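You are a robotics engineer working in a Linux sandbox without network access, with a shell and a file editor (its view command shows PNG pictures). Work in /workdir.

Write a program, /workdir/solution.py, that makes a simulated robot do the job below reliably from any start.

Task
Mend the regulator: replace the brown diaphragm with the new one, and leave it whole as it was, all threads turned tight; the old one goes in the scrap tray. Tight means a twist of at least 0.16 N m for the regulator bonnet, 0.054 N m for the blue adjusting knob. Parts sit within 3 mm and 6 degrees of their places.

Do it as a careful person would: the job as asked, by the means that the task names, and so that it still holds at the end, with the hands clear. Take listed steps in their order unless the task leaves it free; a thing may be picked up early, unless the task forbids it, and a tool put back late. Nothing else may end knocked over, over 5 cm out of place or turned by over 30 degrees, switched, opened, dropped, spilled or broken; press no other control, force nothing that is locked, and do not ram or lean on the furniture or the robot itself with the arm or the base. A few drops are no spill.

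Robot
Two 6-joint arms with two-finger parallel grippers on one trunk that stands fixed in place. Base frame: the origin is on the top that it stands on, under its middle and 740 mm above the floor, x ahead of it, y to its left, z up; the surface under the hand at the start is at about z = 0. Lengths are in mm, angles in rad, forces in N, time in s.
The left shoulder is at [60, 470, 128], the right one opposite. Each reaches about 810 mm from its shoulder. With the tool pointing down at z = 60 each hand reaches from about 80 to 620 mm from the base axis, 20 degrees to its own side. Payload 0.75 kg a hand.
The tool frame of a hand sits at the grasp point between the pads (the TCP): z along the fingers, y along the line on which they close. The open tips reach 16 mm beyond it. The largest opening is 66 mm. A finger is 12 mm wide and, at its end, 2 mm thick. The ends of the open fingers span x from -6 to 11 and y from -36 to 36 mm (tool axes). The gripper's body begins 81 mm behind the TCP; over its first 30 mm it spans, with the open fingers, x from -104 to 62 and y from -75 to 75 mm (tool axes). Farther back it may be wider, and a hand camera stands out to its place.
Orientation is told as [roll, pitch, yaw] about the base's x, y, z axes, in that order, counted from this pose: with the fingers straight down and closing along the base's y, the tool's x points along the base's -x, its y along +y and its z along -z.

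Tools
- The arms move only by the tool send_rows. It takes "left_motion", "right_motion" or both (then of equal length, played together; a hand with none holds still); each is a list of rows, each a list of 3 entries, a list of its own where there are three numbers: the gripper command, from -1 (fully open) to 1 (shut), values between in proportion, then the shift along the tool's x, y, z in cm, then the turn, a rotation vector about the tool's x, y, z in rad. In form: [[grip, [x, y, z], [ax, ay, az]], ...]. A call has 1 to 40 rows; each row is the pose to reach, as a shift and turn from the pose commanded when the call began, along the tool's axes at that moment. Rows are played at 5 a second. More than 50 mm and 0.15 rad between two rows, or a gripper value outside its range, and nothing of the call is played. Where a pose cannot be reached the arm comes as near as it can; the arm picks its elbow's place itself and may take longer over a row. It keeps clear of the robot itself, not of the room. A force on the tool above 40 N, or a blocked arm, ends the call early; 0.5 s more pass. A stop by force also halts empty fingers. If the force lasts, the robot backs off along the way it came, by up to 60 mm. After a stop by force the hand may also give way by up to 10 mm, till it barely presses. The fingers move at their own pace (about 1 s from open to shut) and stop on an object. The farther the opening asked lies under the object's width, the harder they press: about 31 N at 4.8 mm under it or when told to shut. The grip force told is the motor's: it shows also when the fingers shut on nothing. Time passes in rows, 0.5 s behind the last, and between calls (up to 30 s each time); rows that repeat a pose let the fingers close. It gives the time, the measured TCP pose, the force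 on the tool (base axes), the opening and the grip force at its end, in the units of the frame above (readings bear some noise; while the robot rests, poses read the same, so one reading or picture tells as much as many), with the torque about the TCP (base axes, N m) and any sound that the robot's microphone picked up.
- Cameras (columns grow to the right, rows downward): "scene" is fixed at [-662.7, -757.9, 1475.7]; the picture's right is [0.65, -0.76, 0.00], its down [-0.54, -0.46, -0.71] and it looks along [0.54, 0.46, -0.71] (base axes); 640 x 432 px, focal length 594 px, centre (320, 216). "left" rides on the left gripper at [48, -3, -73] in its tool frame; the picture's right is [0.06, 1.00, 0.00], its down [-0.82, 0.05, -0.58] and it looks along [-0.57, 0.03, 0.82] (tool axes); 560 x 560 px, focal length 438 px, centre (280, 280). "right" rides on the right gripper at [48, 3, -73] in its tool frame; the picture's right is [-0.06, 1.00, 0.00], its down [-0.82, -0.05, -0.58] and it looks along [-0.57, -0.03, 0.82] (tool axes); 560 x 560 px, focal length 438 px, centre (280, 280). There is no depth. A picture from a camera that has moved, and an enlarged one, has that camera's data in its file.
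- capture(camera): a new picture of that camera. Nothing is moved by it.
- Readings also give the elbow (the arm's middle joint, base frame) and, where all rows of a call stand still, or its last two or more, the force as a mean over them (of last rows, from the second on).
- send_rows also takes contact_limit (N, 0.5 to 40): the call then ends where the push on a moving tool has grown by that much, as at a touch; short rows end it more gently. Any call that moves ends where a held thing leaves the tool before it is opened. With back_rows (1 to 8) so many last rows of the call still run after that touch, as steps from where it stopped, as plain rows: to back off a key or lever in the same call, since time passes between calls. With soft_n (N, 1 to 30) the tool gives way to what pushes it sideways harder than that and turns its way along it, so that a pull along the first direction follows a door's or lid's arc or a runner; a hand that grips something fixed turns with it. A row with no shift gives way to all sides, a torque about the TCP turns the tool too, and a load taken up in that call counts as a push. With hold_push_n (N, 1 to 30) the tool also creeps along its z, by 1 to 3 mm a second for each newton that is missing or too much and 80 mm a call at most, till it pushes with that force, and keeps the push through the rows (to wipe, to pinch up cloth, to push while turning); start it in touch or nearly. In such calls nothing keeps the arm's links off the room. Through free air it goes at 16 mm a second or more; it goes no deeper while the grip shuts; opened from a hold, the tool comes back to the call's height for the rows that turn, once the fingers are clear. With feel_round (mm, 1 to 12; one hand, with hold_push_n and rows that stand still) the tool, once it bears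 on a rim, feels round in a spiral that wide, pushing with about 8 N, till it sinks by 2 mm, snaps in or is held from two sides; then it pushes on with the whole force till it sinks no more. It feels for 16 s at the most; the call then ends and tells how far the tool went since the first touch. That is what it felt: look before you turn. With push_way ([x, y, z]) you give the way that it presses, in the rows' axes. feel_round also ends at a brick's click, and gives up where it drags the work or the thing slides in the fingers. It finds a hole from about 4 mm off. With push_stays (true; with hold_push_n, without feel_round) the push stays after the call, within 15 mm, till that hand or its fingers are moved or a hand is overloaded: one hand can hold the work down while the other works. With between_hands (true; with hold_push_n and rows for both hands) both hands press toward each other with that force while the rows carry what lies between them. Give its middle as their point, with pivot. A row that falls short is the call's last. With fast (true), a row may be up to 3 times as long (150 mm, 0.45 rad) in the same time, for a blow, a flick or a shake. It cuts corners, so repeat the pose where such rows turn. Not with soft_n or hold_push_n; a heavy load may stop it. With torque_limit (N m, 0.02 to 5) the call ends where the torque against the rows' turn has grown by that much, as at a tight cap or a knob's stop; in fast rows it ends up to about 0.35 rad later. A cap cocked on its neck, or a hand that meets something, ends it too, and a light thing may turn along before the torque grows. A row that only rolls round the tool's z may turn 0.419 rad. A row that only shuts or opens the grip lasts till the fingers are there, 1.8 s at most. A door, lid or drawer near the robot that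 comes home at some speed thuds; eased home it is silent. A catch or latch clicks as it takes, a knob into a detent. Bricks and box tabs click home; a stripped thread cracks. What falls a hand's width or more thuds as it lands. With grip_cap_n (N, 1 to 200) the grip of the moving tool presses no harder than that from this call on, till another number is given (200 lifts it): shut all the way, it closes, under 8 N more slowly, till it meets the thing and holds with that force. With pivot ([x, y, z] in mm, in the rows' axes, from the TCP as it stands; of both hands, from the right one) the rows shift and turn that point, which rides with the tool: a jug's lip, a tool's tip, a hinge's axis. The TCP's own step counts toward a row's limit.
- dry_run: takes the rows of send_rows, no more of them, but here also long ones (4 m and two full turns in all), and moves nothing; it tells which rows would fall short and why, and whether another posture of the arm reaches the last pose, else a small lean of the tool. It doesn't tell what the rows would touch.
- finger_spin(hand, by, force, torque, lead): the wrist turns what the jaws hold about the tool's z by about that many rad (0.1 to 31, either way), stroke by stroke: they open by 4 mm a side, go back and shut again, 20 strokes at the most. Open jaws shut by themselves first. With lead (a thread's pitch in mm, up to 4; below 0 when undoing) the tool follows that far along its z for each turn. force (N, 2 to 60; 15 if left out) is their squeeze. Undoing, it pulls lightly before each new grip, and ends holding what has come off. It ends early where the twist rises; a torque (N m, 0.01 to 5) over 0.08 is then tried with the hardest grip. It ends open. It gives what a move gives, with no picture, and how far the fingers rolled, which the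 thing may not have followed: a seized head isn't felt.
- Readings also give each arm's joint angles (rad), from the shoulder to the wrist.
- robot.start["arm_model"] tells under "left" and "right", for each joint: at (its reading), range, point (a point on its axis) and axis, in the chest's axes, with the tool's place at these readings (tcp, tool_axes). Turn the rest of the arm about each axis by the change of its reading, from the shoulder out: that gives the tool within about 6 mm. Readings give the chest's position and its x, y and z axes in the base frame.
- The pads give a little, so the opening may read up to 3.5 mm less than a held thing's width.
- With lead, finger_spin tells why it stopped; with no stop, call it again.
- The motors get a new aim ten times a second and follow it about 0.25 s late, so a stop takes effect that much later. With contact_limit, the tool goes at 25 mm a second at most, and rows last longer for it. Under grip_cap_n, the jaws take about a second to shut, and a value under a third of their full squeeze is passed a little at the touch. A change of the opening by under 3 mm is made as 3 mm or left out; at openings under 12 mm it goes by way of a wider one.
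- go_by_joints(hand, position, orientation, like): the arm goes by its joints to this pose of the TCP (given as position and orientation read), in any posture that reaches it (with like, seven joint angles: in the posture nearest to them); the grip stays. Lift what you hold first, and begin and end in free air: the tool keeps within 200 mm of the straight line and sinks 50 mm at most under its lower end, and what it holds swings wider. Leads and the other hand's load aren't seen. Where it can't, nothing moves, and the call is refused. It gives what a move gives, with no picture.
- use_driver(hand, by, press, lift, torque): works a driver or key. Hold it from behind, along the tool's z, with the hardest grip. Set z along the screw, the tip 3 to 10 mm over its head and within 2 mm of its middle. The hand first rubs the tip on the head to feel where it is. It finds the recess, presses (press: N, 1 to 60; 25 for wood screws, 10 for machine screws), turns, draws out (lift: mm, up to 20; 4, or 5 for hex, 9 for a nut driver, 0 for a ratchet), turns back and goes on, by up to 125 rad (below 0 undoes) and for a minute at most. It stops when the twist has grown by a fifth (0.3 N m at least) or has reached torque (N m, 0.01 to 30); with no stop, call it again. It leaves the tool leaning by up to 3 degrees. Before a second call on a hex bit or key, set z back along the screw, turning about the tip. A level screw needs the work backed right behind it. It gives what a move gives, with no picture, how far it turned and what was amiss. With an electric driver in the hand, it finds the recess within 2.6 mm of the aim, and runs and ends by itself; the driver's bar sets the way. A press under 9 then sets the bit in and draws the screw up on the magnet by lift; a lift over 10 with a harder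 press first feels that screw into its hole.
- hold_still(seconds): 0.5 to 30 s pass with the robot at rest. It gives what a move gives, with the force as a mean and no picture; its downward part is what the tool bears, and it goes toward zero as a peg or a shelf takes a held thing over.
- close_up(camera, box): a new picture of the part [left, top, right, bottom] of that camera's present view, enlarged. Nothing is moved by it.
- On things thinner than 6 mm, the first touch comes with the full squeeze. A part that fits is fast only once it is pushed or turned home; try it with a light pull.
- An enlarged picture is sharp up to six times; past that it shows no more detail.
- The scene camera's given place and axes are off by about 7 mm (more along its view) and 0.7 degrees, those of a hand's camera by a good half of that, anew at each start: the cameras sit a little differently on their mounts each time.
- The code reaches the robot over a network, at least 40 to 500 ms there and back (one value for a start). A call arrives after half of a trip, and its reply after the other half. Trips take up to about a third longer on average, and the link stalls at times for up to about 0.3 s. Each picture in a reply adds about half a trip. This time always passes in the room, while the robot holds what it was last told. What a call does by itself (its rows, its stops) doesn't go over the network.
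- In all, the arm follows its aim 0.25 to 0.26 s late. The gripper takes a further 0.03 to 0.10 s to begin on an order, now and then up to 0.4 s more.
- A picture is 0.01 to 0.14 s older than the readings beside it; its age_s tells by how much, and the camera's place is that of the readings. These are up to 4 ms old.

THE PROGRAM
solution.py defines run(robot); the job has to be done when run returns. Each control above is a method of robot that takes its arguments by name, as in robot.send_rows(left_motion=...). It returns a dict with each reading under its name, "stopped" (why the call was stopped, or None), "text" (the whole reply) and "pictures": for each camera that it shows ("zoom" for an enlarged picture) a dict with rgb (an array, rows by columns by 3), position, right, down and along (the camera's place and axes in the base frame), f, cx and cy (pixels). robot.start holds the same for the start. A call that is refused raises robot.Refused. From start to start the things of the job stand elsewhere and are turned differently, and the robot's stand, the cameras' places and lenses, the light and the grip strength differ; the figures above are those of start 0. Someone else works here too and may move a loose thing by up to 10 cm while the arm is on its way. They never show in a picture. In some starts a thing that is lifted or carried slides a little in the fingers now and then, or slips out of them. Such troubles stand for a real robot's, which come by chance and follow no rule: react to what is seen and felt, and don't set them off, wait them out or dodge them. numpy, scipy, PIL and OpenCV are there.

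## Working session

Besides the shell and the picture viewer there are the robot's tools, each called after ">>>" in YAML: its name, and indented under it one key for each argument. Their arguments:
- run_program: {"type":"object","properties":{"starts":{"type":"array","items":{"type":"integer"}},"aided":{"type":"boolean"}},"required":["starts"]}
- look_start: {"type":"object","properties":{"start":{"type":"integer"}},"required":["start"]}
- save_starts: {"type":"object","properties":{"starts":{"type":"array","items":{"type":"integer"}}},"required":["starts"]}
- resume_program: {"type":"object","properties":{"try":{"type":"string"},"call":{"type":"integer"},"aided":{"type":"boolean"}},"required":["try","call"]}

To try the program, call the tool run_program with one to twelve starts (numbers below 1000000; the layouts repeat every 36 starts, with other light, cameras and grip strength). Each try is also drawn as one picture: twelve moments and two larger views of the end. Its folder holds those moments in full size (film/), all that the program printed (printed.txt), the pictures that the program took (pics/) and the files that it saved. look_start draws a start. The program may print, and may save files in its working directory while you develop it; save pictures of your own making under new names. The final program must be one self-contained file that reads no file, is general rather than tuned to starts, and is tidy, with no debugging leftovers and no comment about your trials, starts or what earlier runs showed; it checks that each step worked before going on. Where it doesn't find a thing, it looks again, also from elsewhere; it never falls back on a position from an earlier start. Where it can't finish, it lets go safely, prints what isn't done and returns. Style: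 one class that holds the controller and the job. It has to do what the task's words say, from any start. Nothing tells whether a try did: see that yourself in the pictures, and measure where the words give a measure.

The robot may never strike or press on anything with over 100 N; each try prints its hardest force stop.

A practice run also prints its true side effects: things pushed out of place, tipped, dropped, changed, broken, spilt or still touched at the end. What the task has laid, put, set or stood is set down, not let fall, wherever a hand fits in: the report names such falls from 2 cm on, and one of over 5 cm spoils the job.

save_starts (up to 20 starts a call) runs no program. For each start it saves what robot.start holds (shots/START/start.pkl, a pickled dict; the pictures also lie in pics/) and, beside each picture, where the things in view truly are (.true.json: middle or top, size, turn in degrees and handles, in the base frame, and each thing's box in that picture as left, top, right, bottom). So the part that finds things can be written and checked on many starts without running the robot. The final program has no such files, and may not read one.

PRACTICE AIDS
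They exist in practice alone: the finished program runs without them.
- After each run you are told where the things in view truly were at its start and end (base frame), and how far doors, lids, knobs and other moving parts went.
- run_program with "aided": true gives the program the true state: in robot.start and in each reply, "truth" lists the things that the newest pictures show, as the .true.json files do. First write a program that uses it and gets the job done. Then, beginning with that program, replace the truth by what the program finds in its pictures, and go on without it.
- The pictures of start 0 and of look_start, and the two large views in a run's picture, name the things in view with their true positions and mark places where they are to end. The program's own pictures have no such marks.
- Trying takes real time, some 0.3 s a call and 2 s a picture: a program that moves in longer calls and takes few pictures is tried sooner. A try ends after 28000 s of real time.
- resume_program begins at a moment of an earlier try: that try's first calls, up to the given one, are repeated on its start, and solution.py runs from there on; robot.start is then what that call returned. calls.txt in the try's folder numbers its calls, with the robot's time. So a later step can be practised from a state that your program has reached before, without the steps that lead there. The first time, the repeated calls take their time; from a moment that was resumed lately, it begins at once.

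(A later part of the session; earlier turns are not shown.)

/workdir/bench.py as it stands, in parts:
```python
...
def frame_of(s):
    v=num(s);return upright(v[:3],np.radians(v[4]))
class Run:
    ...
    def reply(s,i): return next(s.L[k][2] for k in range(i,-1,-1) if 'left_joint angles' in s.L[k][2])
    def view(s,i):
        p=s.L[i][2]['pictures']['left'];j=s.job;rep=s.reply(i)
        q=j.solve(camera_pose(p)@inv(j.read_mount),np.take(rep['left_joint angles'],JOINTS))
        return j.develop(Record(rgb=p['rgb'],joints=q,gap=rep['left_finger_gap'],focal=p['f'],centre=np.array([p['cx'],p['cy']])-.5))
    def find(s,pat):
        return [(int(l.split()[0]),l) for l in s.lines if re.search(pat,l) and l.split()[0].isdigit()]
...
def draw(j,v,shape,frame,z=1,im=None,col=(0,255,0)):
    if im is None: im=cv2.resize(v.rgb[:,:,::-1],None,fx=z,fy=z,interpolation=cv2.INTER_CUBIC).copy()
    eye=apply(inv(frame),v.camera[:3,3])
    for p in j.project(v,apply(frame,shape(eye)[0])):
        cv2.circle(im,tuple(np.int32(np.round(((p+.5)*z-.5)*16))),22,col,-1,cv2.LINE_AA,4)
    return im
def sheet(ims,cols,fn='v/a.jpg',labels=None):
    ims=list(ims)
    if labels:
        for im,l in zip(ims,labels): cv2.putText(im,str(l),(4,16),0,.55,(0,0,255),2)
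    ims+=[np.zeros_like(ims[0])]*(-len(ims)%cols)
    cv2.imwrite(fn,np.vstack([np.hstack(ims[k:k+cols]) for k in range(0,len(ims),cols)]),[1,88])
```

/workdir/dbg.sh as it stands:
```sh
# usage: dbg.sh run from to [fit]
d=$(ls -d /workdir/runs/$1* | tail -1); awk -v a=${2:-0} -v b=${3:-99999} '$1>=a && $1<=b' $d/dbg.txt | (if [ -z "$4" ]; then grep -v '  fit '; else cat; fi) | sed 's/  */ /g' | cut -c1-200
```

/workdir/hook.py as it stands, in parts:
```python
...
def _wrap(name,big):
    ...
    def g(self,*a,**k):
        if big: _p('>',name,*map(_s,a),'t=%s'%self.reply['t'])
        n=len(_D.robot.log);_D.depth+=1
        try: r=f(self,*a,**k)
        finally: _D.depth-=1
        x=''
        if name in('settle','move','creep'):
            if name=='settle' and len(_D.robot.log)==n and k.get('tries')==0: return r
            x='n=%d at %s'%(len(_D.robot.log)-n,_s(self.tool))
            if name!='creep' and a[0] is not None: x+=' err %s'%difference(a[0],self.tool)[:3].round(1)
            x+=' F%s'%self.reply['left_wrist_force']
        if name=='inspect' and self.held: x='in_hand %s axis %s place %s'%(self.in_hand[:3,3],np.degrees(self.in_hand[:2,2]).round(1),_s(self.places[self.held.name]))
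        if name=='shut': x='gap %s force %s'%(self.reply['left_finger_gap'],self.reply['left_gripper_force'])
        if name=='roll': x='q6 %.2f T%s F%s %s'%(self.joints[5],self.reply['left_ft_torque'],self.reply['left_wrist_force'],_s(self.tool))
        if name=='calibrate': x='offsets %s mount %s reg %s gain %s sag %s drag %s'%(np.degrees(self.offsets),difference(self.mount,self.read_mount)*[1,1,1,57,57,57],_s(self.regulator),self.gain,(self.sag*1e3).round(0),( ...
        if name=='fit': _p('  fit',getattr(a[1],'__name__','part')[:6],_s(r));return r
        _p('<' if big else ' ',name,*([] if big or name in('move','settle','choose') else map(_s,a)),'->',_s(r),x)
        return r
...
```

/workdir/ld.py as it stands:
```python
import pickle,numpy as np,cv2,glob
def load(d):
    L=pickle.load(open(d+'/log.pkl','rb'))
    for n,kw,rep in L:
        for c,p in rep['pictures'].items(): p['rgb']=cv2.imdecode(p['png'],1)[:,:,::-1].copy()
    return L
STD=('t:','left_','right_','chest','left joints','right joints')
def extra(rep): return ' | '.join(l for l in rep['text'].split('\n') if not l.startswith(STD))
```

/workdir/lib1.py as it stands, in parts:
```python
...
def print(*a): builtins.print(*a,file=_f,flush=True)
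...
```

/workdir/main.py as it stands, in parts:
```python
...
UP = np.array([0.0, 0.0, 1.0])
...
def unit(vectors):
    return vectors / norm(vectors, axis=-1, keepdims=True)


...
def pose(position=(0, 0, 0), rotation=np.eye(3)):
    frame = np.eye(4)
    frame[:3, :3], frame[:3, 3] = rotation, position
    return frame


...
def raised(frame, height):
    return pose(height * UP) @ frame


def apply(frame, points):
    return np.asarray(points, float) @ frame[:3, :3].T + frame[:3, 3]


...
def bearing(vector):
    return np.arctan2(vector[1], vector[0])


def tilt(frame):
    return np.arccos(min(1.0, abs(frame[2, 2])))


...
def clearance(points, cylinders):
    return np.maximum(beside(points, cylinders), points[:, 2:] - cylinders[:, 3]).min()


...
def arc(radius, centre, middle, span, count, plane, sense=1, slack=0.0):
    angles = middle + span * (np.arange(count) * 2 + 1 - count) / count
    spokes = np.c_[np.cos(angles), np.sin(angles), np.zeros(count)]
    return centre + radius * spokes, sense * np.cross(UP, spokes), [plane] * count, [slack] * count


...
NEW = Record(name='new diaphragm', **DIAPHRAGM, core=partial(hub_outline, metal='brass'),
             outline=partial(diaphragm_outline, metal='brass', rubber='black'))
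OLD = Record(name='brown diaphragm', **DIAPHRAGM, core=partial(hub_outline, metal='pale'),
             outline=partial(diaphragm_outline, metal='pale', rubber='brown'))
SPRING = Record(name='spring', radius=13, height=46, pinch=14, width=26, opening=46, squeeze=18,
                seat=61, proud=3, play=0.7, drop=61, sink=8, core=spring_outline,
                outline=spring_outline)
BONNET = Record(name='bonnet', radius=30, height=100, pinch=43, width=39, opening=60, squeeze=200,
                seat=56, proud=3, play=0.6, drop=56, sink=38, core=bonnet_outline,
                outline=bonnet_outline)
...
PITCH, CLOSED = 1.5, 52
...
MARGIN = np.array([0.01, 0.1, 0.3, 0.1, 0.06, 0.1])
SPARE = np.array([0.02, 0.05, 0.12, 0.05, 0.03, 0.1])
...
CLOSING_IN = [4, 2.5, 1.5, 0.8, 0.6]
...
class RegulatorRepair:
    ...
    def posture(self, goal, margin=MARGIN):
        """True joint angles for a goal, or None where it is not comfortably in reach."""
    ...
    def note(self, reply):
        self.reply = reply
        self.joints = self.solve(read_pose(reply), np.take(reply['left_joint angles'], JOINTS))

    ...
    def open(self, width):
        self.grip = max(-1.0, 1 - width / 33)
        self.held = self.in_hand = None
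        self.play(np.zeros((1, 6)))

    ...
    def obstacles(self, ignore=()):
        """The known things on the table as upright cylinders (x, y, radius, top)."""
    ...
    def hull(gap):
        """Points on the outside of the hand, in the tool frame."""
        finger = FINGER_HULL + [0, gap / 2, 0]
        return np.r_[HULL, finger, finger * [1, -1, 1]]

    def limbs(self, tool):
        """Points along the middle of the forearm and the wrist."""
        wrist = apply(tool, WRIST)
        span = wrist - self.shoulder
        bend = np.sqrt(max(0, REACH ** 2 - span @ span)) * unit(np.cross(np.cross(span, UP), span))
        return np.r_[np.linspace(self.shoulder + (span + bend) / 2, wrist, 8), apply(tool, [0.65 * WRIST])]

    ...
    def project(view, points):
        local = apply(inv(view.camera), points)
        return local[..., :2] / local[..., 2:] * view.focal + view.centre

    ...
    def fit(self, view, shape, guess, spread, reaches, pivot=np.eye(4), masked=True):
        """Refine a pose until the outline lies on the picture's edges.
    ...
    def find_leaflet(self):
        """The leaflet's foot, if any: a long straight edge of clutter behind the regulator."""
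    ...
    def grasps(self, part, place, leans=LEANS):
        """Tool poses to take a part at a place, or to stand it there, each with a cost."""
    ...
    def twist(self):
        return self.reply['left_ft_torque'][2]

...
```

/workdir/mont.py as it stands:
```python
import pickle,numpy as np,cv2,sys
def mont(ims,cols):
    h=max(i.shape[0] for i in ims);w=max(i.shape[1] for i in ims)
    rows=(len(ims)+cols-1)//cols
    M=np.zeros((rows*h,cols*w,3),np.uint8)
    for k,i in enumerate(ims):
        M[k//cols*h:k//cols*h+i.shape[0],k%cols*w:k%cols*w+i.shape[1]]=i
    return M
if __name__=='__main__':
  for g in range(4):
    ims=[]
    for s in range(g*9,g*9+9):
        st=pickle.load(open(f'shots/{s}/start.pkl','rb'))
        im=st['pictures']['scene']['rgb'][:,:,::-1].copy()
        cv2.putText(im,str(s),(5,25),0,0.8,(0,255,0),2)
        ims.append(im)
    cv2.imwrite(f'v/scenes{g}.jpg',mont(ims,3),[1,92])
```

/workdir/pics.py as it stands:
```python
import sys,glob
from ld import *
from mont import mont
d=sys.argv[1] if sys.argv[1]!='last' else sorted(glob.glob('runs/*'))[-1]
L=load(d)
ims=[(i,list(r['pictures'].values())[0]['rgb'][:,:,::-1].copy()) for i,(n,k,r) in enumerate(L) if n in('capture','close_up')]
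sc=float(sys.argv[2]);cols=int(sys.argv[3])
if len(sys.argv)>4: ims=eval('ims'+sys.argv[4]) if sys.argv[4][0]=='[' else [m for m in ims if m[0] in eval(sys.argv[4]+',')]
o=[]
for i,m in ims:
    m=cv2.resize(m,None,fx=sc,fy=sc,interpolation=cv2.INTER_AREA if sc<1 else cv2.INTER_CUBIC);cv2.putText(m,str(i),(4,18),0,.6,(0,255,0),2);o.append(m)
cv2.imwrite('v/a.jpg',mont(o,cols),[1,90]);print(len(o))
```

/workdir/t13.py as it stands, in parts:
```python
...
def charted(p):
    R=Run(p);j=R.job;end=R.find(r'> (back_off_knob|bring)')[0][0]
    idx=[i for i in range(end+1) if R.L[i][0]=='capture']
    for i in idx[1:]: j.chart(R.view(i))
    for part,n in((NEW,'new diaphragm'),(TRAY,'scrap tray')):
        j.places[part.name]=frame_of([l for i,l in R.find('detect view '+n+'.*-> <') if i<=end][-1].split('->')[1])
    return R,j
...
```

```bash
cd /workdir && cat > ins.sh <<'E'
# compact trace of install attempts
sh dbg.sh $1 $2 $3 | grep -E "inspect|move|creep|settle|> install|> park|< install|< pick|stopped" | sed -E 's/ -> True//; s/ n=/ n/; s/in_hand//; s/ y-?[0-9]+>/>/; s/place //; s/ at / /; s/ F\[.*, (.*)\]/ F\1/; s/ t=.*//' | awk '/> install/{on=1} /> park|< install/{if(on)print; on=0} on' | cut -c1-110
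E
sh ins.sh 036_start18 307 600 | head -120
```

```text
 317 > install spring
 318 move n1 <[217.6 122.9 117. ] t0.6> err [ 1. -0.2 1.2] F-7.9
 319 move n1 <[148.9 315.6 120.4] t1.7> err [-0.2 -0.7 -0.1] F-0.4
 320 inspect  [ 1.17 0. 25.08] axis [-1.3 0.2] <[148.4 315.4 95.5] t0.7>
 321 move n1 <[149.9 314.3 110.5] t1.8> err [-0.6 1.1 0.6] F4.4
 322 settle n1 <[149.6 314.7 108.8] t1.3> err [-0.3 0.7 -0.6] F1.4
 323 inspect  [ 1.08 0.07 25.08] axis [-1.1 0.1] <[149.2 314.8 83.3] t0.1>
 324 move n1 <[150.7 313.9 94. ] t1.9> err [-1. 0.9 -0.8] F4.3
 327 settle n3 <[150.3 314. 90.4] t1.2> err [-0.6 0.8 -0.2] F-2.5
 328 inspect  [ 2.16 0.57 24.25] axis [-4.9 -1.1] <[148.2 314.7 66.2] t3.9>
 329 settle n1 <[149.1 314.4 90.6] t6.0> err [-0. 0.4 -1.2] F1.6
 330 inspect  [ 3.49 0.06 23.76] axis [-12.1 -1.2] <[147.8 313.5 66.8] t6.8>
 331 move n1 <[147.8 315.3 106.9] t6.0> err [ 1.3 -1. 0.3] F-7.5
 332 inspect  [ 1.81 0.62 24.43] axis [-3. -0.2] <[148.5 314.8 82.4] t3.4>
 332 > park spring
 364 > install spring
 365 move n1 <[221.1 118.5 116.1] t0.6> err [0.5 0.1 1. ] F-6.8
 366 move n1 <[149.9 315.8 118.6] t1.5> err [ 0.1 -0.6 0.6] F-0.1
 367 inspect  [ 2.36 -0.49 24.5 ] axis [-1.6 0.2] <[148. 315.5 94. ] t1.1>
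 368 move n1 <[150.7 315.9 108.9] t1.6> err [-0.1 0.1 1.8] F2.8
 368 settle n0 <[150.7 315.9 108.9] t1.6> err [-0.1 0.1 -1.2] F2.8
 369 inspect  [ 2.63 -0.18 22.68] axis [-0.4 -0.4] <[148.9 315.6 86.5] t1.1>
 370 move n1 <[152.4 314.2 90.9] t1.9> err [-0.7 1.1 -0. ] F4.2
 371 settle n1 <[152.1 314.7 87.3] t1.0> err [-0.3 0.6 0.6] F0.2
 372 inspect  [ 2.67 0.22 16.69] axis [-5. -2.3] <[149.7 314.8 70.8] t4.6>
 373 move n1 <[151.6 314.7 100.7] t1.4> err [ 0.4 0.1 -0.8] F-7.8
 374 inspect  [ 2.68 0.3 16.75] axis [-5. -2.4] <[149.2 314.7 84.2] t4.4>
 374 > park spring
 400 > install spring
 401 move n1 <[219.6 120.8 112.8] t1.7> err [ 1.3 -0.4 3.3] F-8.2
 402 move n1 <[149.1 315.9 118.8] t1.1> err [-0.3 -0.3 -0.6] F-0.5
 403 inspect  [ 0.98 -0.62 22.94] axis [-0.4 0.2] <[148.4 315.1 96. ] t0.8>
 404 move n1 <[149.8 314.8 109.2] t0.6> err [-0.2 1.2 0.1] F3.8
 405 settle n1 <[149.7 316.4 106.1] t0.3> err [-0.1 -0.3 0.2] F5.0
 406 inspect  [ 0.92 -0.52 22.58] axis [ 0. -0.] <[148.4 316.1 83.2] t0.4>
 407 move n1 <[150. 314.8 90. ] t0.9> err [0. 0.6 0.7] F4.0
 409 settle n2 <[150.6 315. 88.3] t0.6> err [-0.6 0.4 -0.6] F2.4
 410 inspect  [ 0.98 -0.69 22.99] axis [-0.4 0.3] <[149.7 313.8 65.5] t0.8>
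 413 creep 61.24 [ 0.98 -0.69 22.99] n3 <[150.6 315.6 84.6] t0.6> F11.7
 414 inspect  [ 0.59 0.04 21.89] axis [ 1.1 -0.7] <[149.9 315.7 63.1] t1.3>
 416 settle n2 <[150.6 314.7 87.4] t1.4> err [-0.1 0.3 -0.3] F-0.1
 417 inspect  [ 0.98 -0.72 22.99] axis [-0.4 0.5] <[149.3 313.9 64.3] t2.0>
 419 settle n2 <[150.3 315.3 88. ] t0.5> err [-0.1 0.2 0.1] F2.1
 420 inspect  [ 0.97 -0.71 22.77] axis [-0.2 0.5] <[149.1 314.9 64.3] t0.2>
 424 creep 61.12 [ 0.97 -0.71 22.77] n4 <[150.1 315.5 83. ] t1.9> F17.0
 425 inspect  [ 0.53 -0.05 20.68] axis [1.4 0.5] <[149.6 316.1 62.6] t1.6>
 426 settle n1 <[150.5 314.3 86.8] t0.7> err [-0.2 0.5 -1.1] F-1.5
 427 inspect  [ 4.69 0.25 28.91] axis [-12.4 0.9] <[145.4 314.7 57.8] t13.2>
 428 move n1 <[150.3 314.5 111.3] t0.9> err [ 0.2 -0.2 0.8] F-7.4
 429 inspect  [ 0.44 -0.19 21.59] axis [0.7 0.7] <[149.7 314.2 90.1] t0.7>
 429 > park spring
 455 > install spring
 456 move n1 <[219.1 122.2 116.1] t0.6> err [ 0.7 -0.4 0.8] F-8.1
 457 move n1 <[149.7 315.7 118.5] t1.6> err [-0.1 -0.1 0.5] F0.3
 458 inspect  [ 1.74 -0.53 23.5 ] axis [-0.4 -0.3] <[148.4 314.8 95.1] t1.1>
 459 move n1 <[150.2 314.2 109.4] t1.1> err [0.1 1.7 0.4] F4.4
 460 settle n1 <[151. 315.3 106.9] t0.4> err [-0.8 0.6 -0.1] F0.8
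 461 inspect  [ 1.69 -0.41 23.27] axis [-0.1 -0.5] <[149.5 314.8 83.2] t0.3>
 462 move n1 <[151.3 314.9 90.4] t1.5> err [-0.4 0.5 0.9] F5.9
 463 settle n1 <[151.3 315.2 88.8] t1.0> err [-0.4 0.2 -0.5] F2.5
 464 inspect  [ 1.75 -0.53 23.87] axis [-0.8 -0.3] <[149.4 314.4 65.3] t0.8>
 466 creep 61.29 [ 1.75 -0.53 23.87] n2 <[151. 315.9 85.5] t0.2> F3.1
 467 inspect  [ 1.52 0.04 22.28] axis [ 0.9 -1.2] <[149.3 315.9 63.3] t1.3>
 468 settle n1 <[151.8 314.7 88.5] t1.8> err [-0.6 0.6 -1.1] F-4.1
 469 inspect  [ 1.74 -0.53 23.87] axis [-0.8 -0.2] <[149.7 313.3 64.7] t2.1>
 470 settle n1 <[150.8 315. 90.2] t1.3> err [-0.1 0.4 -1.2] F-5.1
 471 inspect  [ 1.74 -0.56 23.8 ] axis [-0.7 -0.2] <[149.4 314.2 66.6] t0.6>
 475 creep 61.15 [ 1.74 -0.56 23.8 ] n4 <[150.5 315.7 85.2] t0.6> F8.1
 476 inspect  [ 1.42 0.12 22.18] axis [ 0.9 -0.8] <[149.3 316.2 63.1] t1.8>
 478 settle n2 <[151.2 314.9 86.8] t1.3> err [-0. 0.3 0.4] F-0.2
 479 inspect  [ 1.8 -0.66 23.69] axis [-0.9 0.4] <[148.9 313.7 63.4] t2.3>
 481 settle n2 <[150.5 314.7 88.5] t1.0> err [0. 0.5 0.4] F0.9
 482 inspect  [ 1.8 -0.66 23.73] axis [-1. 0.4] <[149.3 314.2 65. ] t0.4>
 484 creep 61.21 [ 1.8 -0.66 23.73] n2 <[150.4 315.3 85.2] t0.9> F2.9
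 485 inspect  [ 1.42 0.1 22.16] axis [ 0.9 -0.8] <[149.2 315.9 63.3] t2.2>
 486 settle n1 <[151.5 314.8 88.2] t1.0> err [-0.4 0.5 -0.9] F-3.8
 487 inspect  [ 1.82 -0.65 23.83] axis [-1.1 0.4] <[149.3 313.6 64.5] t2.1>
 488 move n1 <[151.2 315. 106.8] t1.2> err [ 0.3 -0.3 0.2] F-7.5
 489 inspect  [ 1.77 -0.53 23.23] axis [-0.5 0.1] <[149.3 313.9 84.8] t1.7>
 489 > park spring
 516 > install spring
 517 move n1 <[219.6 120.4 115.4] t0.5> err [ 1.4 -0.8 1.2] F-8.1
 518 move n1 <[151.2 315.2 118.1] t1.4> err [-0.5 0.3 0.6] F0.5
 519 inspect  [ 3.08 -0.52 23.08] axis [-0.6 -0.2] <[148.6 314.6 95.1] t0.8>
 520 move n1 <[153. 314.5 107.8] t1.0> err [-1.2 1.3 1.5] F4.7
 523 settle n3 <[151.1 315.5 105.5] t0.7> err [0.6 0.3 0.9] F2.1
 524 inspect  [ 3.01 -0.43 23.13] axis [-0.6 -0.3] <[148.5 315.4 81.9] t0.1>
 525 move n1 <[152.2 314.6 90.7] t1.6> err [-0.4 0.9 0.4] F5.1
 526 settle n1 <[151.4 315.1 87.7] t0.8> err [0.4 0.4 0.4] F-0.5
 527 inspect  [ 3.05 -0.53 23.48] axis [-0.9 -0.1] <[148.6 314.4 64.1] t0.5>
 531 creep 61.03 [ 3.05 -0.53 23.48] n4 <[151.5 314.7 84.7] t0.6> F16.9
 532 inspect  [ 2.64 0.02 21.67] axis [ 1. -0.4] <[149. 315.3 63.3] t1.4>
 533 settle n1 <[152.4 314.3 87.3] t0.8> err [-0.1 0.8 -0.4] F-1.3
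 534 inspect  [ 2.93 -0.71 22.96] axis [-0.5 0.8] <[149.4 313.2 64.9] t1.8>
 536 settle n2 <[152.1 315.1 88.2] t1.0> err [0. 0.1 0. ] F2.4
 537 inspect  [ 2.97 -0.71 23.04] axis [-0.6 0.8] <[149.5 314.6 65.3] t0.7>
 541 creep 61.08 [ 2.97 -0.71 23.04] n4 <[152.1 315.6 84.5] t1.1> F11.3
 542 inspect  [ 2.67 -0.04 21.54] axis [ 0.9 -0.1] <[149.7 315.8 63.2] t1.5>
 544 settle n2 <[152.1 314.7 87. ] t0.7> err [ 0.3 0.1 -0.5] F1.0
 545 inspect  [ 2.74 -0.11 21.66] axis [0.7 0. ] <[148.8 314.6 65.1] t0.3>
 549 creep 61.20 [ 2.74 -0.11 21.66] n4 <[152. 314.8 81.2] t2.5> F14.2
 550 inspect  [ 2.67 0.07 17.99] axis [3. 0.4] <[148.4 315.4 63.3] t1.6>
 551 settle n1 <[153. 314.7 83.7] t2.6> err [-0.3 -0.1 -0.7] F-5.2
 552 inspect  [ 2.77 -0.18 18.14] axis [2.7 0.7] <[149.4 314.4 65.7] t0.5>
 556 creep 61.11 [ 2.77 -0.18 18.14] n4 <[153.3 314.9 78.3] t4.4> F16.8
 557 inspect  [ 2.43 0.08 16.06] axis [4.7 0.8] <[149.6 315.5 62.7] t1.3>
 558 move n1 <[152.3 315.8 98.8] t4.5> err [ 0.9 -0.9 0.3] F-8.0
 559 inspect  [ 2.08 -0.53 19.62] axis [2.1 1.9] <[148.7 315.8 79.8] t2.0>
 559 > park spring
 585 > install spring
 586 move n1 <[217.9 121.6 115.9] t0.9> err [ 1.3 -0.3 1.4] F-8.4
 587 move n1 <[149.9 315.7 120. ] t1.3> err [-0.6 -0.3 -0.7] F-0.3
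 588 inspect  [ 1.58 -0.53 24.04] axis [-0.8 0.3] <[148.8 314.9 96. ] t0.9>
 589 move n1 <[150.4 314.6 109.5] t1.1> err [-0.6 1.1 0.7] F4.2
 592 settle n3 <[150.4 314.9 107. ] t0.8> err [-0.6 0.8 0.3] F-1.3
 593 inspect  [ 1.49 -0.47 23.77] axis [-0.5 0.1] <[149. 314.9 83.4] t0.3>
 594 move n1 <[150.2 314.1 92. ] t1.2> err [0.3 1.3 0. ] F4.9
 595 settle n1 <[151.1 315.3 89.8] t0.6> err [-0.7 0.1 -0.8] F4.4
 596 inspect  [ 1.55 -0.56 24.16] axis [-0.9 0.3] <[149.7 314.9 65.5] t0.5>
 598 creep 61.18 [ 1.55 -0.56 24.16] n2 <[150.7 316. 85.7] t0.9> F4.6
```

```bash
cd /workdir && sh dbg.sh 036_start18 410 425 | grep -E "TRUE (g|s|n)|site|inspect" | cut -c1-130| uniq | head -24; sh dbg.sh 036_start18 596 615 | grep -E "TRUE (g|s|n)|site|inspect|creep|detect" | cut -c1-130 | uniq -f1| head -30; grep "< calibrate" runs/036_start18/dbg.txt; python3 pics.py runs/036_start18 1 3 414,425,532
```

```text
 410 inspect -> True in_hand [ 0.98 -0.69 22.99] axis [-0.4 0.3] place <[149.7 313.8 65.5] t0.8 y-1>
 410 site view -> <[148.8 315.3 0.2] t0.0 y-1> 
 411 TRUE new diaphragm [150.0, 320.0, 66.0] tilt 0 [57.0, 75.0]
 411 TRUE green spring [151.0, 320.0, 77.0] tilt 0 [61.0, 93.0]
 411 TRUE spring button [151.0, 320.0, 97.0] tilt 0 [87.0, 107.0]
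 414 inspect -> True in_hand [ 0.59 0.04 21.89] axis [ 1.1 -0.7] place <[149.9 315.7 63.1] t1.3 y-0>
 414 site view -> <[149. 315.5 0.2] t0.0 y-1> 
 415 TRUE new diaphragm [150.0, 319.0, 66.0] tilt 1 [57.0, 75.0]
 415 TRUE green spring [152.0, 319.0, 80.0] tilt 2 [64.0, 97.0]
 415 TRUE spring button [152.0, 319.0, 100.0] tilt 2 [90.0, 111.0]
 416 TRUE new diaphragm [150.0, 319.0, 66.0] tilt 0 [57.0, 75.0]
 416 TRUE green spring [151.0, 319.0, 79.0] tilt 2 [63.0, 96.0]
 416 TRUE spring button [151.0, 319.0, 99.0] tilt 2 [89.0, 110.0]
 417 inspect -> True in_hand [ 0.98 -0.72 22.99] axis [-0.4 0.5] place <[149.3 313.9 64.3] t2.0 y-1>
 417 site view -> <[149. 315.6 0. ] t0.0 y-1> 
 418 TRUE new diaphragm [150.0, 320.0, 66.0] tilt 0 [57.0, 75.0]
 418 TRUE green spring [151.0, 319.0, 82.0] tilt 1 [65.0, 98.0]
 418 TRUE spring button [151.0, 319.0, 102.0] tilt 1 [91.0, 112.0]
 419 TRUE green spring [151.0, 320.0, 80.0] tilt 1 [64.0, 96.0]
 419 TRUE spring button [151.0, 320.0, 100.0] tilt 1 [90.0, 110.0]
 420 TRUE green spring [151.0, 320.0, 79.0] tilt 1 [63.0, 95.0]
 420 TRUE spring button [151.0, 320.0, 99.0] tilt 1 [89.0, 109.0]
 420 inspect -> True in_hand [ 0.97 -0.71 22.77] axis [-0.2 0.5] place <[149.1 314.9 64.3] t0.2 y-1>
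 420 site view -> <[148.8 315.6 0.1] t0.0 y-1> 
 596 inspect -> True in_hand [ 1.55 -0.56 24.16] axis [-0.9 0.3] place <[149.7 314.9 65.5] t0.5 y-1>
 596 site view -> <[148.9 315.6 0.2] t0.0 y-1> 
 597 TRUE new diaphragm [150.0, 320.0, 66.0] tilt 0 [57.0, 75.0]
 597 TRUE green spring [151.0, 320.0, 78.0] tilt 1 [61.0, 94.0]
 597 TRUE spring button [151.0, 320.0, 98.0] tilt 1 [87.0, 108.0]
 598 TRUE green spring [151.0, 320.0, 77.0] tilt 1 [61.0, 93.0]
 598 TRUE spring button [151.0, 320.0, 97.0] tilt 1 [87.0, 107.0]
 598 creep 61.18 [ 1.55 -0.56 24.16] -> True n=2 at <[150.7 316. 85.7] t0.9 y-0> F[-1.0, 2.5, 4.6]
 599 inspect -> True in_hand [ 1.01 0.2 23.17] axis [ 0.8 -0.9] place <[149.8 316.4 62.9] t1.9 y-1>
 599 site view -> <[148.9 315.3 0.1] t0.0 y-1> 
 600 TRUE new diaphragm [150.0, 319.0, 67.0] tilt 3 [57.0, 78.0]
 600 TRUE green spring [151.0, 318.0, 81.0] tilt 1 [65.0, 98.0]
 600 TRUE spring button [151.0, 319.0, 101.0] tilt 1 [91.0, 112.0]
 601 TRUE new diaphragm [150.0, 319.0, 66.0] tilt 0 [57.0, 75.0]
 601 TRUE green spring [151.0, 318.0, 80.0] tilt 1 [63.0, 96.0]
 601 TRUE spring button [151.0, 319.0, 100.0] tilt 1 [89.0, 110.0]
 602 TRUE green spring [150.0, 318.0, 78.0] tilt 1 [62.0, 94.0]
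 602 TRUE spring button [151.0, 319.0, 98.0] tilt 1 [88.0, 108.0]
 603 TRUE green spring [151.0, 319.0, 80.0] tilt 1 [64.0, 97.0]
 603 TRUE spring button [151.0, 319.0, 100.0] tilt 1 [90.0, 111.0]
 604 TRUE green spring [151.0, 319.0, 81.0] tilt 1 [64.0, 97.0]
 604 TRUE spring button [151.0, 319.0, 101.0] tilt 1 [90.0, 111.0]
 604 inspect -> True in_hand [ 1.57 -0.57 24.03] axis [-0.8 0.4] place <[149.2 313.8 65.5] t2.1 y-0>
 604 site view -> <[149. 315.5 0.3] t0.0 y-1> 
 606 inspect -> True in_hand [ 1.58 -0.57 24.16] axis [-0.9 0.4] place <[150. 314.2 65.3] t0.5 y-1>
 606 site view -> <[149. 315.7 0. ] t0.0 y-1> 
 607 TRUE new diaphragm [150.0, 320.0, 66.0] tilt 0 [57.0, 75.0]
 607 TRUE green spring [151.0, 320.0, 77.0] tilt 1 [61.0, 94.0]
 607 TRUE spring button [151.0, 320.0, 97.0] tilt 1 [87.0, 108.0]
 608 TRUE spring button [151.0, 319.0, 97.0] tilt 1 [87.0, 107.0]
  35  < calibrate -> None offsets [-0.   -0.16 -0.03  2.95 -0.4   2.7 ] mount [ 5.57 -2.66 -1.88 -0.01  0.38 -0.02] reg <[148.1 314.9   0.1] t0.0 y-1> gain [1.09 0.99 0.92] sag [-3.  2. -3.  5.  3. -2.] drag [1. 4. 6. 2. 2. 1.]
3
```

View /workdir/v/a.jpg

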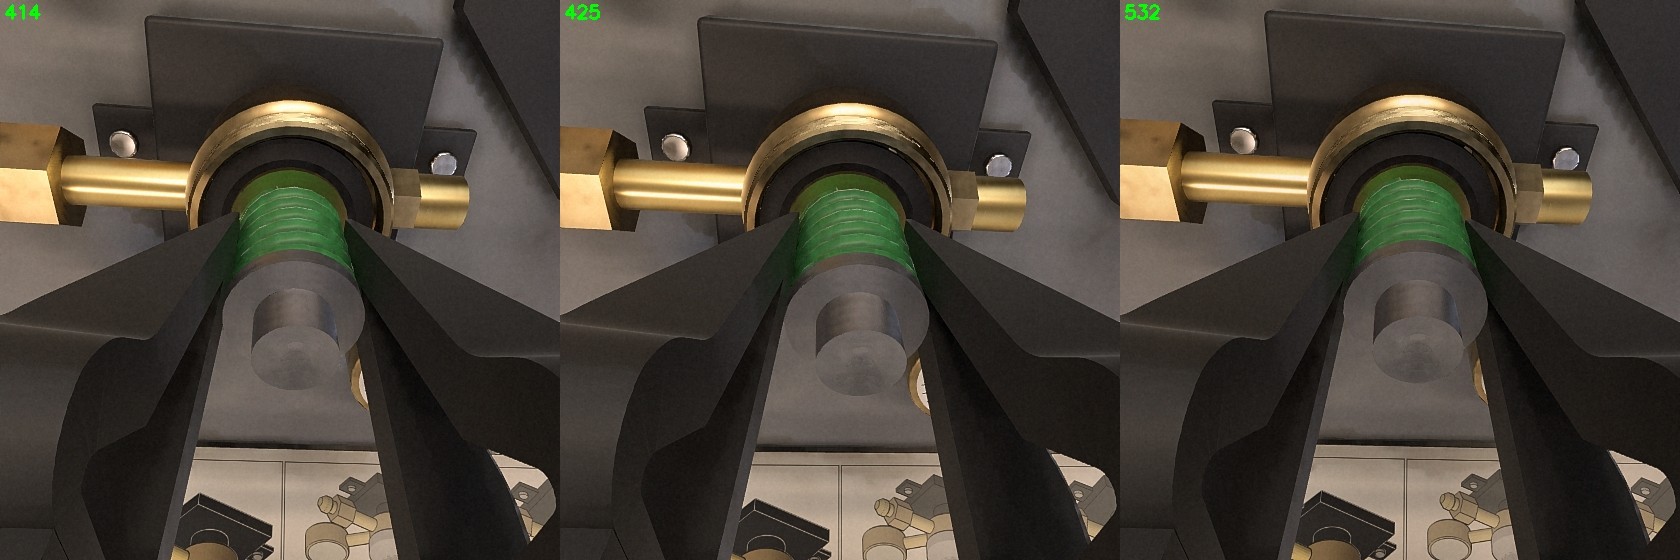

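```bash
cd /workdir && sh dbg.sh 036_start15 62 102 | grep -v "TRUE [rbsl]\| site \|seated\|admits\|in reach\|so far: 2" | sed 's/new diaphragm //' | cut -c1-150 | head -44; grep "< calibrate" runs/036_start15/dbg.txt;python3 pics.py runs/036_start15 0.8 3 "[26:29]"; sh ins.sh 036_start15 295 400 | grep -E "inspect|creep|install" | head -30
```

```text
 62 detect view scrap tray <[177.1 -94.4 0. ] t0.0 y0> 40 -> <[ 183.1 -106.4 0. ] t0.0 y0> 
 62 < search -> None 
 62 > search (view,view,view,view,view,view,view,view,view,view) t=177.8
 62 detect view <[206.3 296. 0. ] t0.0 y0> 220 -> None 
 62 detect view <[155.1 181.6 0. ] t0.0 y0> 220 -> <[162.8 28.9 -1.1] t0.4 y0> 
 63 move -> True n=1 at <[136.3 104.1 293.5] t7.5 y-42> err [-1.1 2.3 3.4] F[3.4, -14.8, 5.8]
 64 detect view <[162.8 28.9 -1.1] t0.4 y0> 40 -> <[162. 29.5 -1.7] t2.3 y-0> 
 64 < search -> None 
 65 choose -> <[163.9 29.1 22.3] t8.0 y163> 
 65 > bring g t=180.9
 65 > pick t=180.9
 67 choose -> <[164.2 27.4 23.1] t16.0 y128> 
 70 move -> True n=3 at <[170.9 20.7 136.1] t15.9 y129> err [-1.7 0.4 -2. ] F[-5.4, 15.6, -4.1]
 71 move -> True n=1 at <[175.6 14.3 73.4] t13.3 y130> err [ -6.4 6.8 -22.5] F[2.7, -10.5, 29.4]
 72 detect view <[162. 29.5 -1.7] t2.3 y-0> 40 -> <[164.3 30.2 -0.4] t0.1 y-0> 
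 74 !! stopped in row 3 (left hand): the force on the tool passed its limit at 40 N (the readings are from after the stop); the commanded pose is now 
 74 settle -> False n=2 at <[174.2 14.5 74.3] t12.8 y129> err [ -3.3 7.3 -22. ] F[2.9, -7.3, 3.1]
 75 move -> False n=1 at <[174.6 11.8 75.7] t10.4 y128> err [ -8.6 16.3 -49.2] F[1.4, -5.3, 3.3]
 75 settle -> False n=0 at <[174.6 11.8 75.7] t10.4 y128> err [ -8.6 16.3 -51.2] F[1.4, -5.3, 3.3]
 76 move -> True n=1 at <[172.9 14.6 75.2] t13.3 y129> err [ -2. 7.2 -22.9] F[0.1, 0.1, 26.1]
 76 < pick -> False 
 76 > pick t=208.4
 78 choose -> <[165. 32.2 24. ] t12.0 y-111> 
 79 move -> True n=1 at <[169.8 13.5 187.2] t14.2 y128> err [3.2 1. 4.2] F[-5.0, 16.1, -5.7]
 81 move -> True n=2 at <[165.6 36.9 187.5] t12.1 y-111> err [1.6 0.9 4. ] F[4.8, -13.8, 2.2]
 82 move -> True n=1 at <[164.6 36.4 53.3] t12.5 y-112> err [ 2.6 1.4 -0.9] F[-0.1, -2.9, 4.7]
 83 detect view <[164.3 30.2 -0.4] t0.1 y-0> 40 -> <[164.2 29.2 -0.6] t0.4 y-0> 
 90 settle -> True n=7 at <[165.1 36.5 51.7] t12.3 y-112> err [2. 0.3 0.5] F[1.0, -8.9, -1.1]
 91 move -> True n=1 at <[167.2 30.7 27.1] t12.4 y-111> err [-2.2 0.3 -1.2] F[-0.2, 0.4, 4.4]
 97 settle -> True n=6 at <[165.6 31.3 23.6] t12.6 y-112> err [-0.7 -0.2 0.2] F[2.3, -5.0, -0.3]
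 98 detect view <[164.2 29.2 -0.6] t0.4 y-0> 40 -> <[164.4 29. -0.3] t0.4 y-0> 
 99 shut 200 -> None gap 13.4 force 33.0
 101 TRUE [167.0, 32.0, 18.0] tilt 1 [9.0, 27.0]
 101 move -> True n=1 at <[165.8 33.8 32.1] t12.3 y-111> err [ 0.2 -1.8 3.5] F[-0.3, -2.1, -8.0]
 101 < pick -> True 
 102 TRUE [167.0, 31.0, 18.0] tilt 0 [9.0, 28.0]
 102 inspect -> True in_hand [ 0.78 0.22 24.25] axis [-12. -0.6] place <[164.5 30.8 9. ] t0.7 y-111>
 102 > park t=245.6
  34  < calibrate -> None offsets [ 0.01 -0.23 -0.13  1.06  0.49 -1.53] mount [ 3.87 -2.69 -4.87  0.18  0.07  0.03] reg <[246.   68.5  -0.5] t0.0 y0> gain [1.06 1.   0.94] sag [-1. -5. -1.  5. -0. -3.] drag [ 1. 10.  5.  2.  3.  2.]
3
 314 > install spring
 319 inspect  [-2.18 0.6 23.85] axis [-0.3 -0.6] <[246.2 67.2 95.5] t0.5>
 323 inspect  [-2.15 0.54 23.87] axis [-0.4 -0.5] <[246.2 68.8 81.9] t0.6>
 331 inspect  [-2.95 0.73 23.06] axis [ 4. -1.8] <[248.6 68.3 65.9] t4.7>
 335 inspect  [-3.06 0.77 23.28] axis [ 4. -1.9] <[247.5 68.4 64.5] t0.4>
 337 creep 61.08 [-3.06 0.77 23.28] n2 <[246.1 68.7 84.2] t4.3> F2.2
 338 inspect  [-1.35 -0.28 27.66] axis [-2.2 0.1] <[245.3 67.3 56.6] t6.4>
 341 inspect  [-2.84 0.61 23.02] axis [ 3.7 -1.5] <[248.8 69.3 69.2] t6.2>
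 347 inspect  [-2.98 0.75 23.21] axis [ 3.8 -1.7] <[247.9 68.6 64.4] t0.8>
 349 creep 60.87 [-2.98 0.75 23.21] n2 <[246.8 67.8 84.4] t4.0> F1.9
 350 inspect  [-2.74 0.64 22.05] axis [ 4.3 -1.6] <[248.1 67.4 62.1] t1.3>
 354 < install -> False 
 370 > install spring
 374 inspect  [-2.03 0.23 18.89] axis [-0.5 0. ] <[246.9 68.1 92. ] t0.8>
 377 inspect  [-1.27 -0.03 16.64] axis [0.3 0.4] <[245.8 67.9 84.3] t0.7>
 381 inspect  [ 2.03 -0.11 24.16] axis [-11.5 1.1] <[244.4 68.1 57.5] t11.6>
 383 inspect  [-2.15 0.28 18.85] axis [-0.3 0. ] <[248.9 68.3 87.1] t0.3>
```

View /workdir/v/a.jpg

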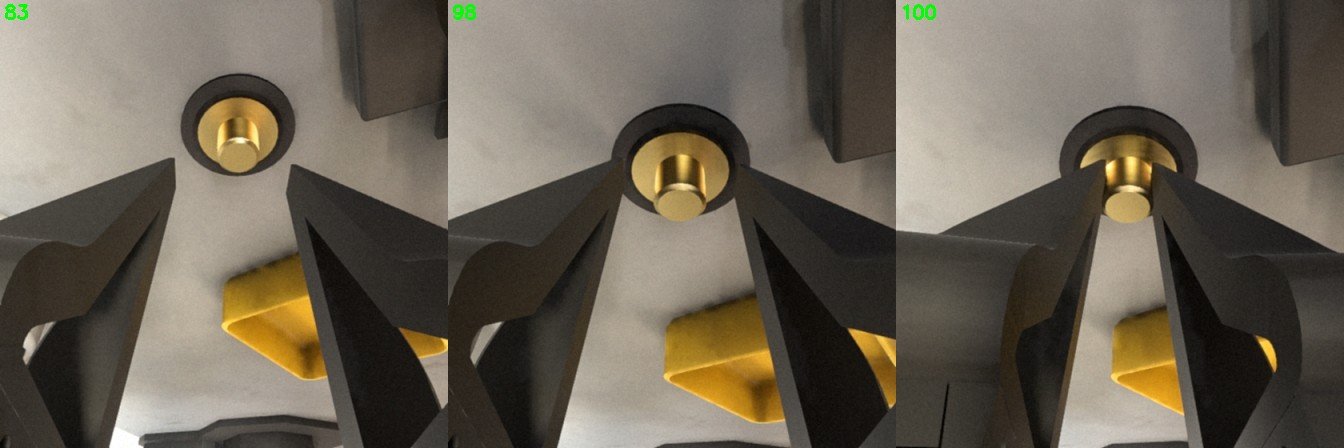

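```bash
cd /workdir && cat > t19.py <<'E'
from t13 import *
R,j=charted('036_start15');j.find_leaflet()
for part, height in ((OLD, OLD.seat), (SPRING, SPRING.seat), (BONNET, CLOSED)): j.places[part.name] = raised(j.regulator, height)
for i in (71,74,75,76):
    rep=R.reply(i);j.note(rep);T=j.tool
    print(i,'reg in tool',apply(inv(T),apply(j.regulator,[[0,0,149],[0,0,116],[0,-97,50],[0,-75,55]])).round().tolist(),rep['left_wrist_force'],rep['left_ft_torque'])
G=sorted(j.grasps(NEW,j.places[NEW.name]),key=lambda o:o[0]);th=j.obstacles((NEW,))
for c,t in G[:60]:
    ends=(t,t@pose(-35*UP))
    if all(j.posture(e,MARGIN+SPARE) is not None for e in ends):
        P=apply(t,j.hull(34));print('%.0f lean %.2f yaw %.0f'%(c,tilt(t),np.degrees(bearing(-t[:3,0]))),'room %.1f limbs %.1f'%(clearance(P,th),clearance(j.limbs(t),th)-50))
E
python3 t19.py | head -16; python3 pics.py runs/036_start15 0.8 3 72,
```

```text
71 reg in tool [[-13.0, -89.0, -73.0], [-6.0, -89.0, -41.0], [82.0, -26.0, 6.0], [64.0, -40.0, 5.0]] [2.7, -10.5, 29.4] [1.22, -1.51, 0.0]
74 reg in tool [[-13.0, -90.0, -73.0], [-6.0, -90.0, -41.0], [82.0, -28.0, 7.0], [64.0, -42.0, 6.0]] [2.9, -7.3, 3.1] [0.54, -0.21, -0.1]
75 reg in tool [[-13.0, -89.0, -74.0], [-7.0, -90.0, -41.0], [79.0, -31.0, 11.0], [61.0, -45.0, 9.0]] [1.4, -5.3, 3.3] [0.42, -0.25, -0.05]
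76 reg in tool [[-13.0, -90.0, -74.0], [-6.0, -90.0, -42.0], [83.0, -30.0, 6.0], [65.0, -44.0, 5.0]] [0.1, 0.1, 26.1] [1.32, -1.59, -0.24]Traceback (most recent call last):
  File "/workdir/pics.py", line 8, in <module>
    if len(sys.argv)>4: ims=eval('ims'+sys.argv[4]) if sys.argv[4][0]=='[' else [m for m in ims if m[0] in eval(sys.argv[4]+',')]
                                                                                                           ~~~~^^^^^^^^^^^^^^^^^
  File "<string>", line 1
    72,,
       ^
SyntaxError: invalid syntax
```

```bash
cd /workdir && sed -i 's/G\[:60\]/G/; s/for i in (71,74,75,76)/for i in ()/' t19.py && cat >> t19.py <<'E'
print('all:')
for c,t in G[:14]:
    P=apply(t,j.hull(34));q=j.posture(t,0*MARGIN);print('%.0f lean %.2f yaw %.0f'%(c,tilt(t),np.degrees(bearing(-t[:3,0]))),'room %.1f limbs %.1f'%(clearance(P,th),clearance(j.limbs(t),th)-50),q)
E
python3 t19.py | (head -10; grep -A16 all:)
```

```text
295 lean 0.28 yaw 128 room -8.3 limbs 11.7
328 lean 0.28 yaw -111 room -9.1 limbs -10.0
340 lean 0.63 yaw 128 room -8.1 limbs 5.4
360 lean 0.28 yaw 163 room -9.4 limbs -11.0
406 lean 0.35 yaw 128 room -12.4 limbs 13.9
407 lean 0.21 yaw -111 room -13.2 limbs -5.7
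408 lean 0.21 yaw 163 room -13.1 limbs -6.4
423 lean 0.35 yaw -111 room -9.9 limbs -13.2
433 lean 0.56 yaw 128 room -12.0 limbs 11.2
438 lean 0.49 yaw -94 room -13.4 limbs 3.6
```

```bash
cd /workdir && cat > t20.py <<'E'
from bench import *
V=[]
for p in sorted(glob.glob('runs/03[56]*'))[:12]:
    R=Run(p[5:]);j=R.job
    for k,(i,l) in enumerate(R.find(r'fit part fit\(.* (0\.9\d|1\.00)\)')):
        nxt=[m for n,m in R.find('detect view spring.*-> <|> bring') if n==i and 'detect' in m]
        if not nxt: continue
        v=R.view(i);P=frame_of(nxt[0].split('->')[1])
        if P[2,3]>20: continue
        f=j.fit(v,spring_outline,P,[1,1,1,.02,.02,.001],CLOSING_IN[1:])
        if f.share>.9 and len([1 for w in V if w[3]==p])<4: V.append((j,v,f.pose,p))
print(len(V))
def strength(r,z,side,span=1.2):
    o=[]
    for j,v,P,_ in V:
        eye=apply(inv(P),v.camera[:3,3]);pts,tan,_,_=arc(r,z*UP,bearing(side*eye),span,24,None)
        q=j.project(v,apply(P,pts));t=unit(j.project(v,apply(P,pts+.1*tan))-q);n=np.c_[-t[:,1],t[:,0]]
        g=lambda q:map_coordinates(v.planes['any'],q.T[::-1],order=1)
        o.append(np.mean(np.minimum(.2,abs(g(q+n)-g(q-n)))))
    return np.mean(o)
for side in(1,-1):
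    rs=np.arange(5,14.6,.25);zs=np.arange(31,48,.25)
    S=np.array([[strength(r,z,side) for r in rs] for z in zs])
    pk=np.argwhere((S==maximum_filter(S,7))&(S>.05))
    print(side,sorted([(round(S[a,b],3),rs[b],zs[a]) for a,b in pk])[::-1][:8])
ims=[]
for j,v,P,_ in V[::max(1,len(V)//6)][:6]:
    c=j.project(v,apply(P,[0,0,30]));z=2;im=draw(j,v,spring_outline,P,z);ims.append(cv2.getRectSubPix(im,(500,500),tuple(map(float,c*z))))
sheet(ims,3)
E
python3 t20.py | sed 's/np.float..//g'
```

```text
0
1 []
-1 []
numpy/_core/fromnumeric.py:3860: RuntimeWarning: Mean of empty slice.
  return _methods._mean(a, axis=axis, dtype=dtype,
numpy/_core/_methods.py:144: RuntimeWarning: invalid value encountered in scalar divide
  ret = ret.dtype.type(ret / rcount)
Traceback (most recent call last):
  File "/workdir/t20.py", line 29, in <module>
    sheet(ims,3)
    ~~~~~^^^^^^^
  File "/workdir/bench.py", line 41, in sheet
    ims+=[np.zeros_like(ims[0])]*(-len(ims)%cols)
                        ~~~^^^
IndexError: list index out of range
```

View /workdir/v/a.jpg

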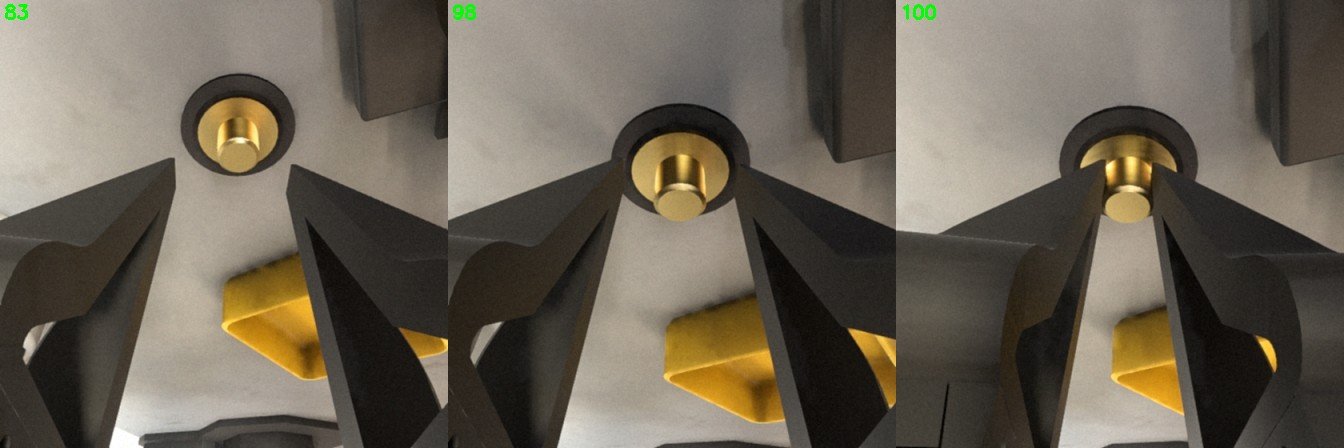

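```bash
cd /workdir && python3 - <<'E'
s=open('t20.py').read()
a=s.index("    for k,(i,l)");b=s.index("        if P[2,3]>20")
s=s[:a]+"    for i,l in R.find('detect view spring.*-> <'):\n        v=R.view(i);P=frame_of(l.split('->')[1])\n"+s[b:]
s=s.replace("f.share>.9 ","f.share>.85 ")
open('t20.py','w').write(s)
E
python3 t20.py | sed 's/np.float..//g'
```

```text
34
1 [((0.164), (13.25), (35.0)), ((0.16), (7.5), (45.0)), ((0.127), (7.5), (35.0))]
-1 [((0.114), (13.25), (35.0)), ((0.092), (7.25), (45.75))]
```

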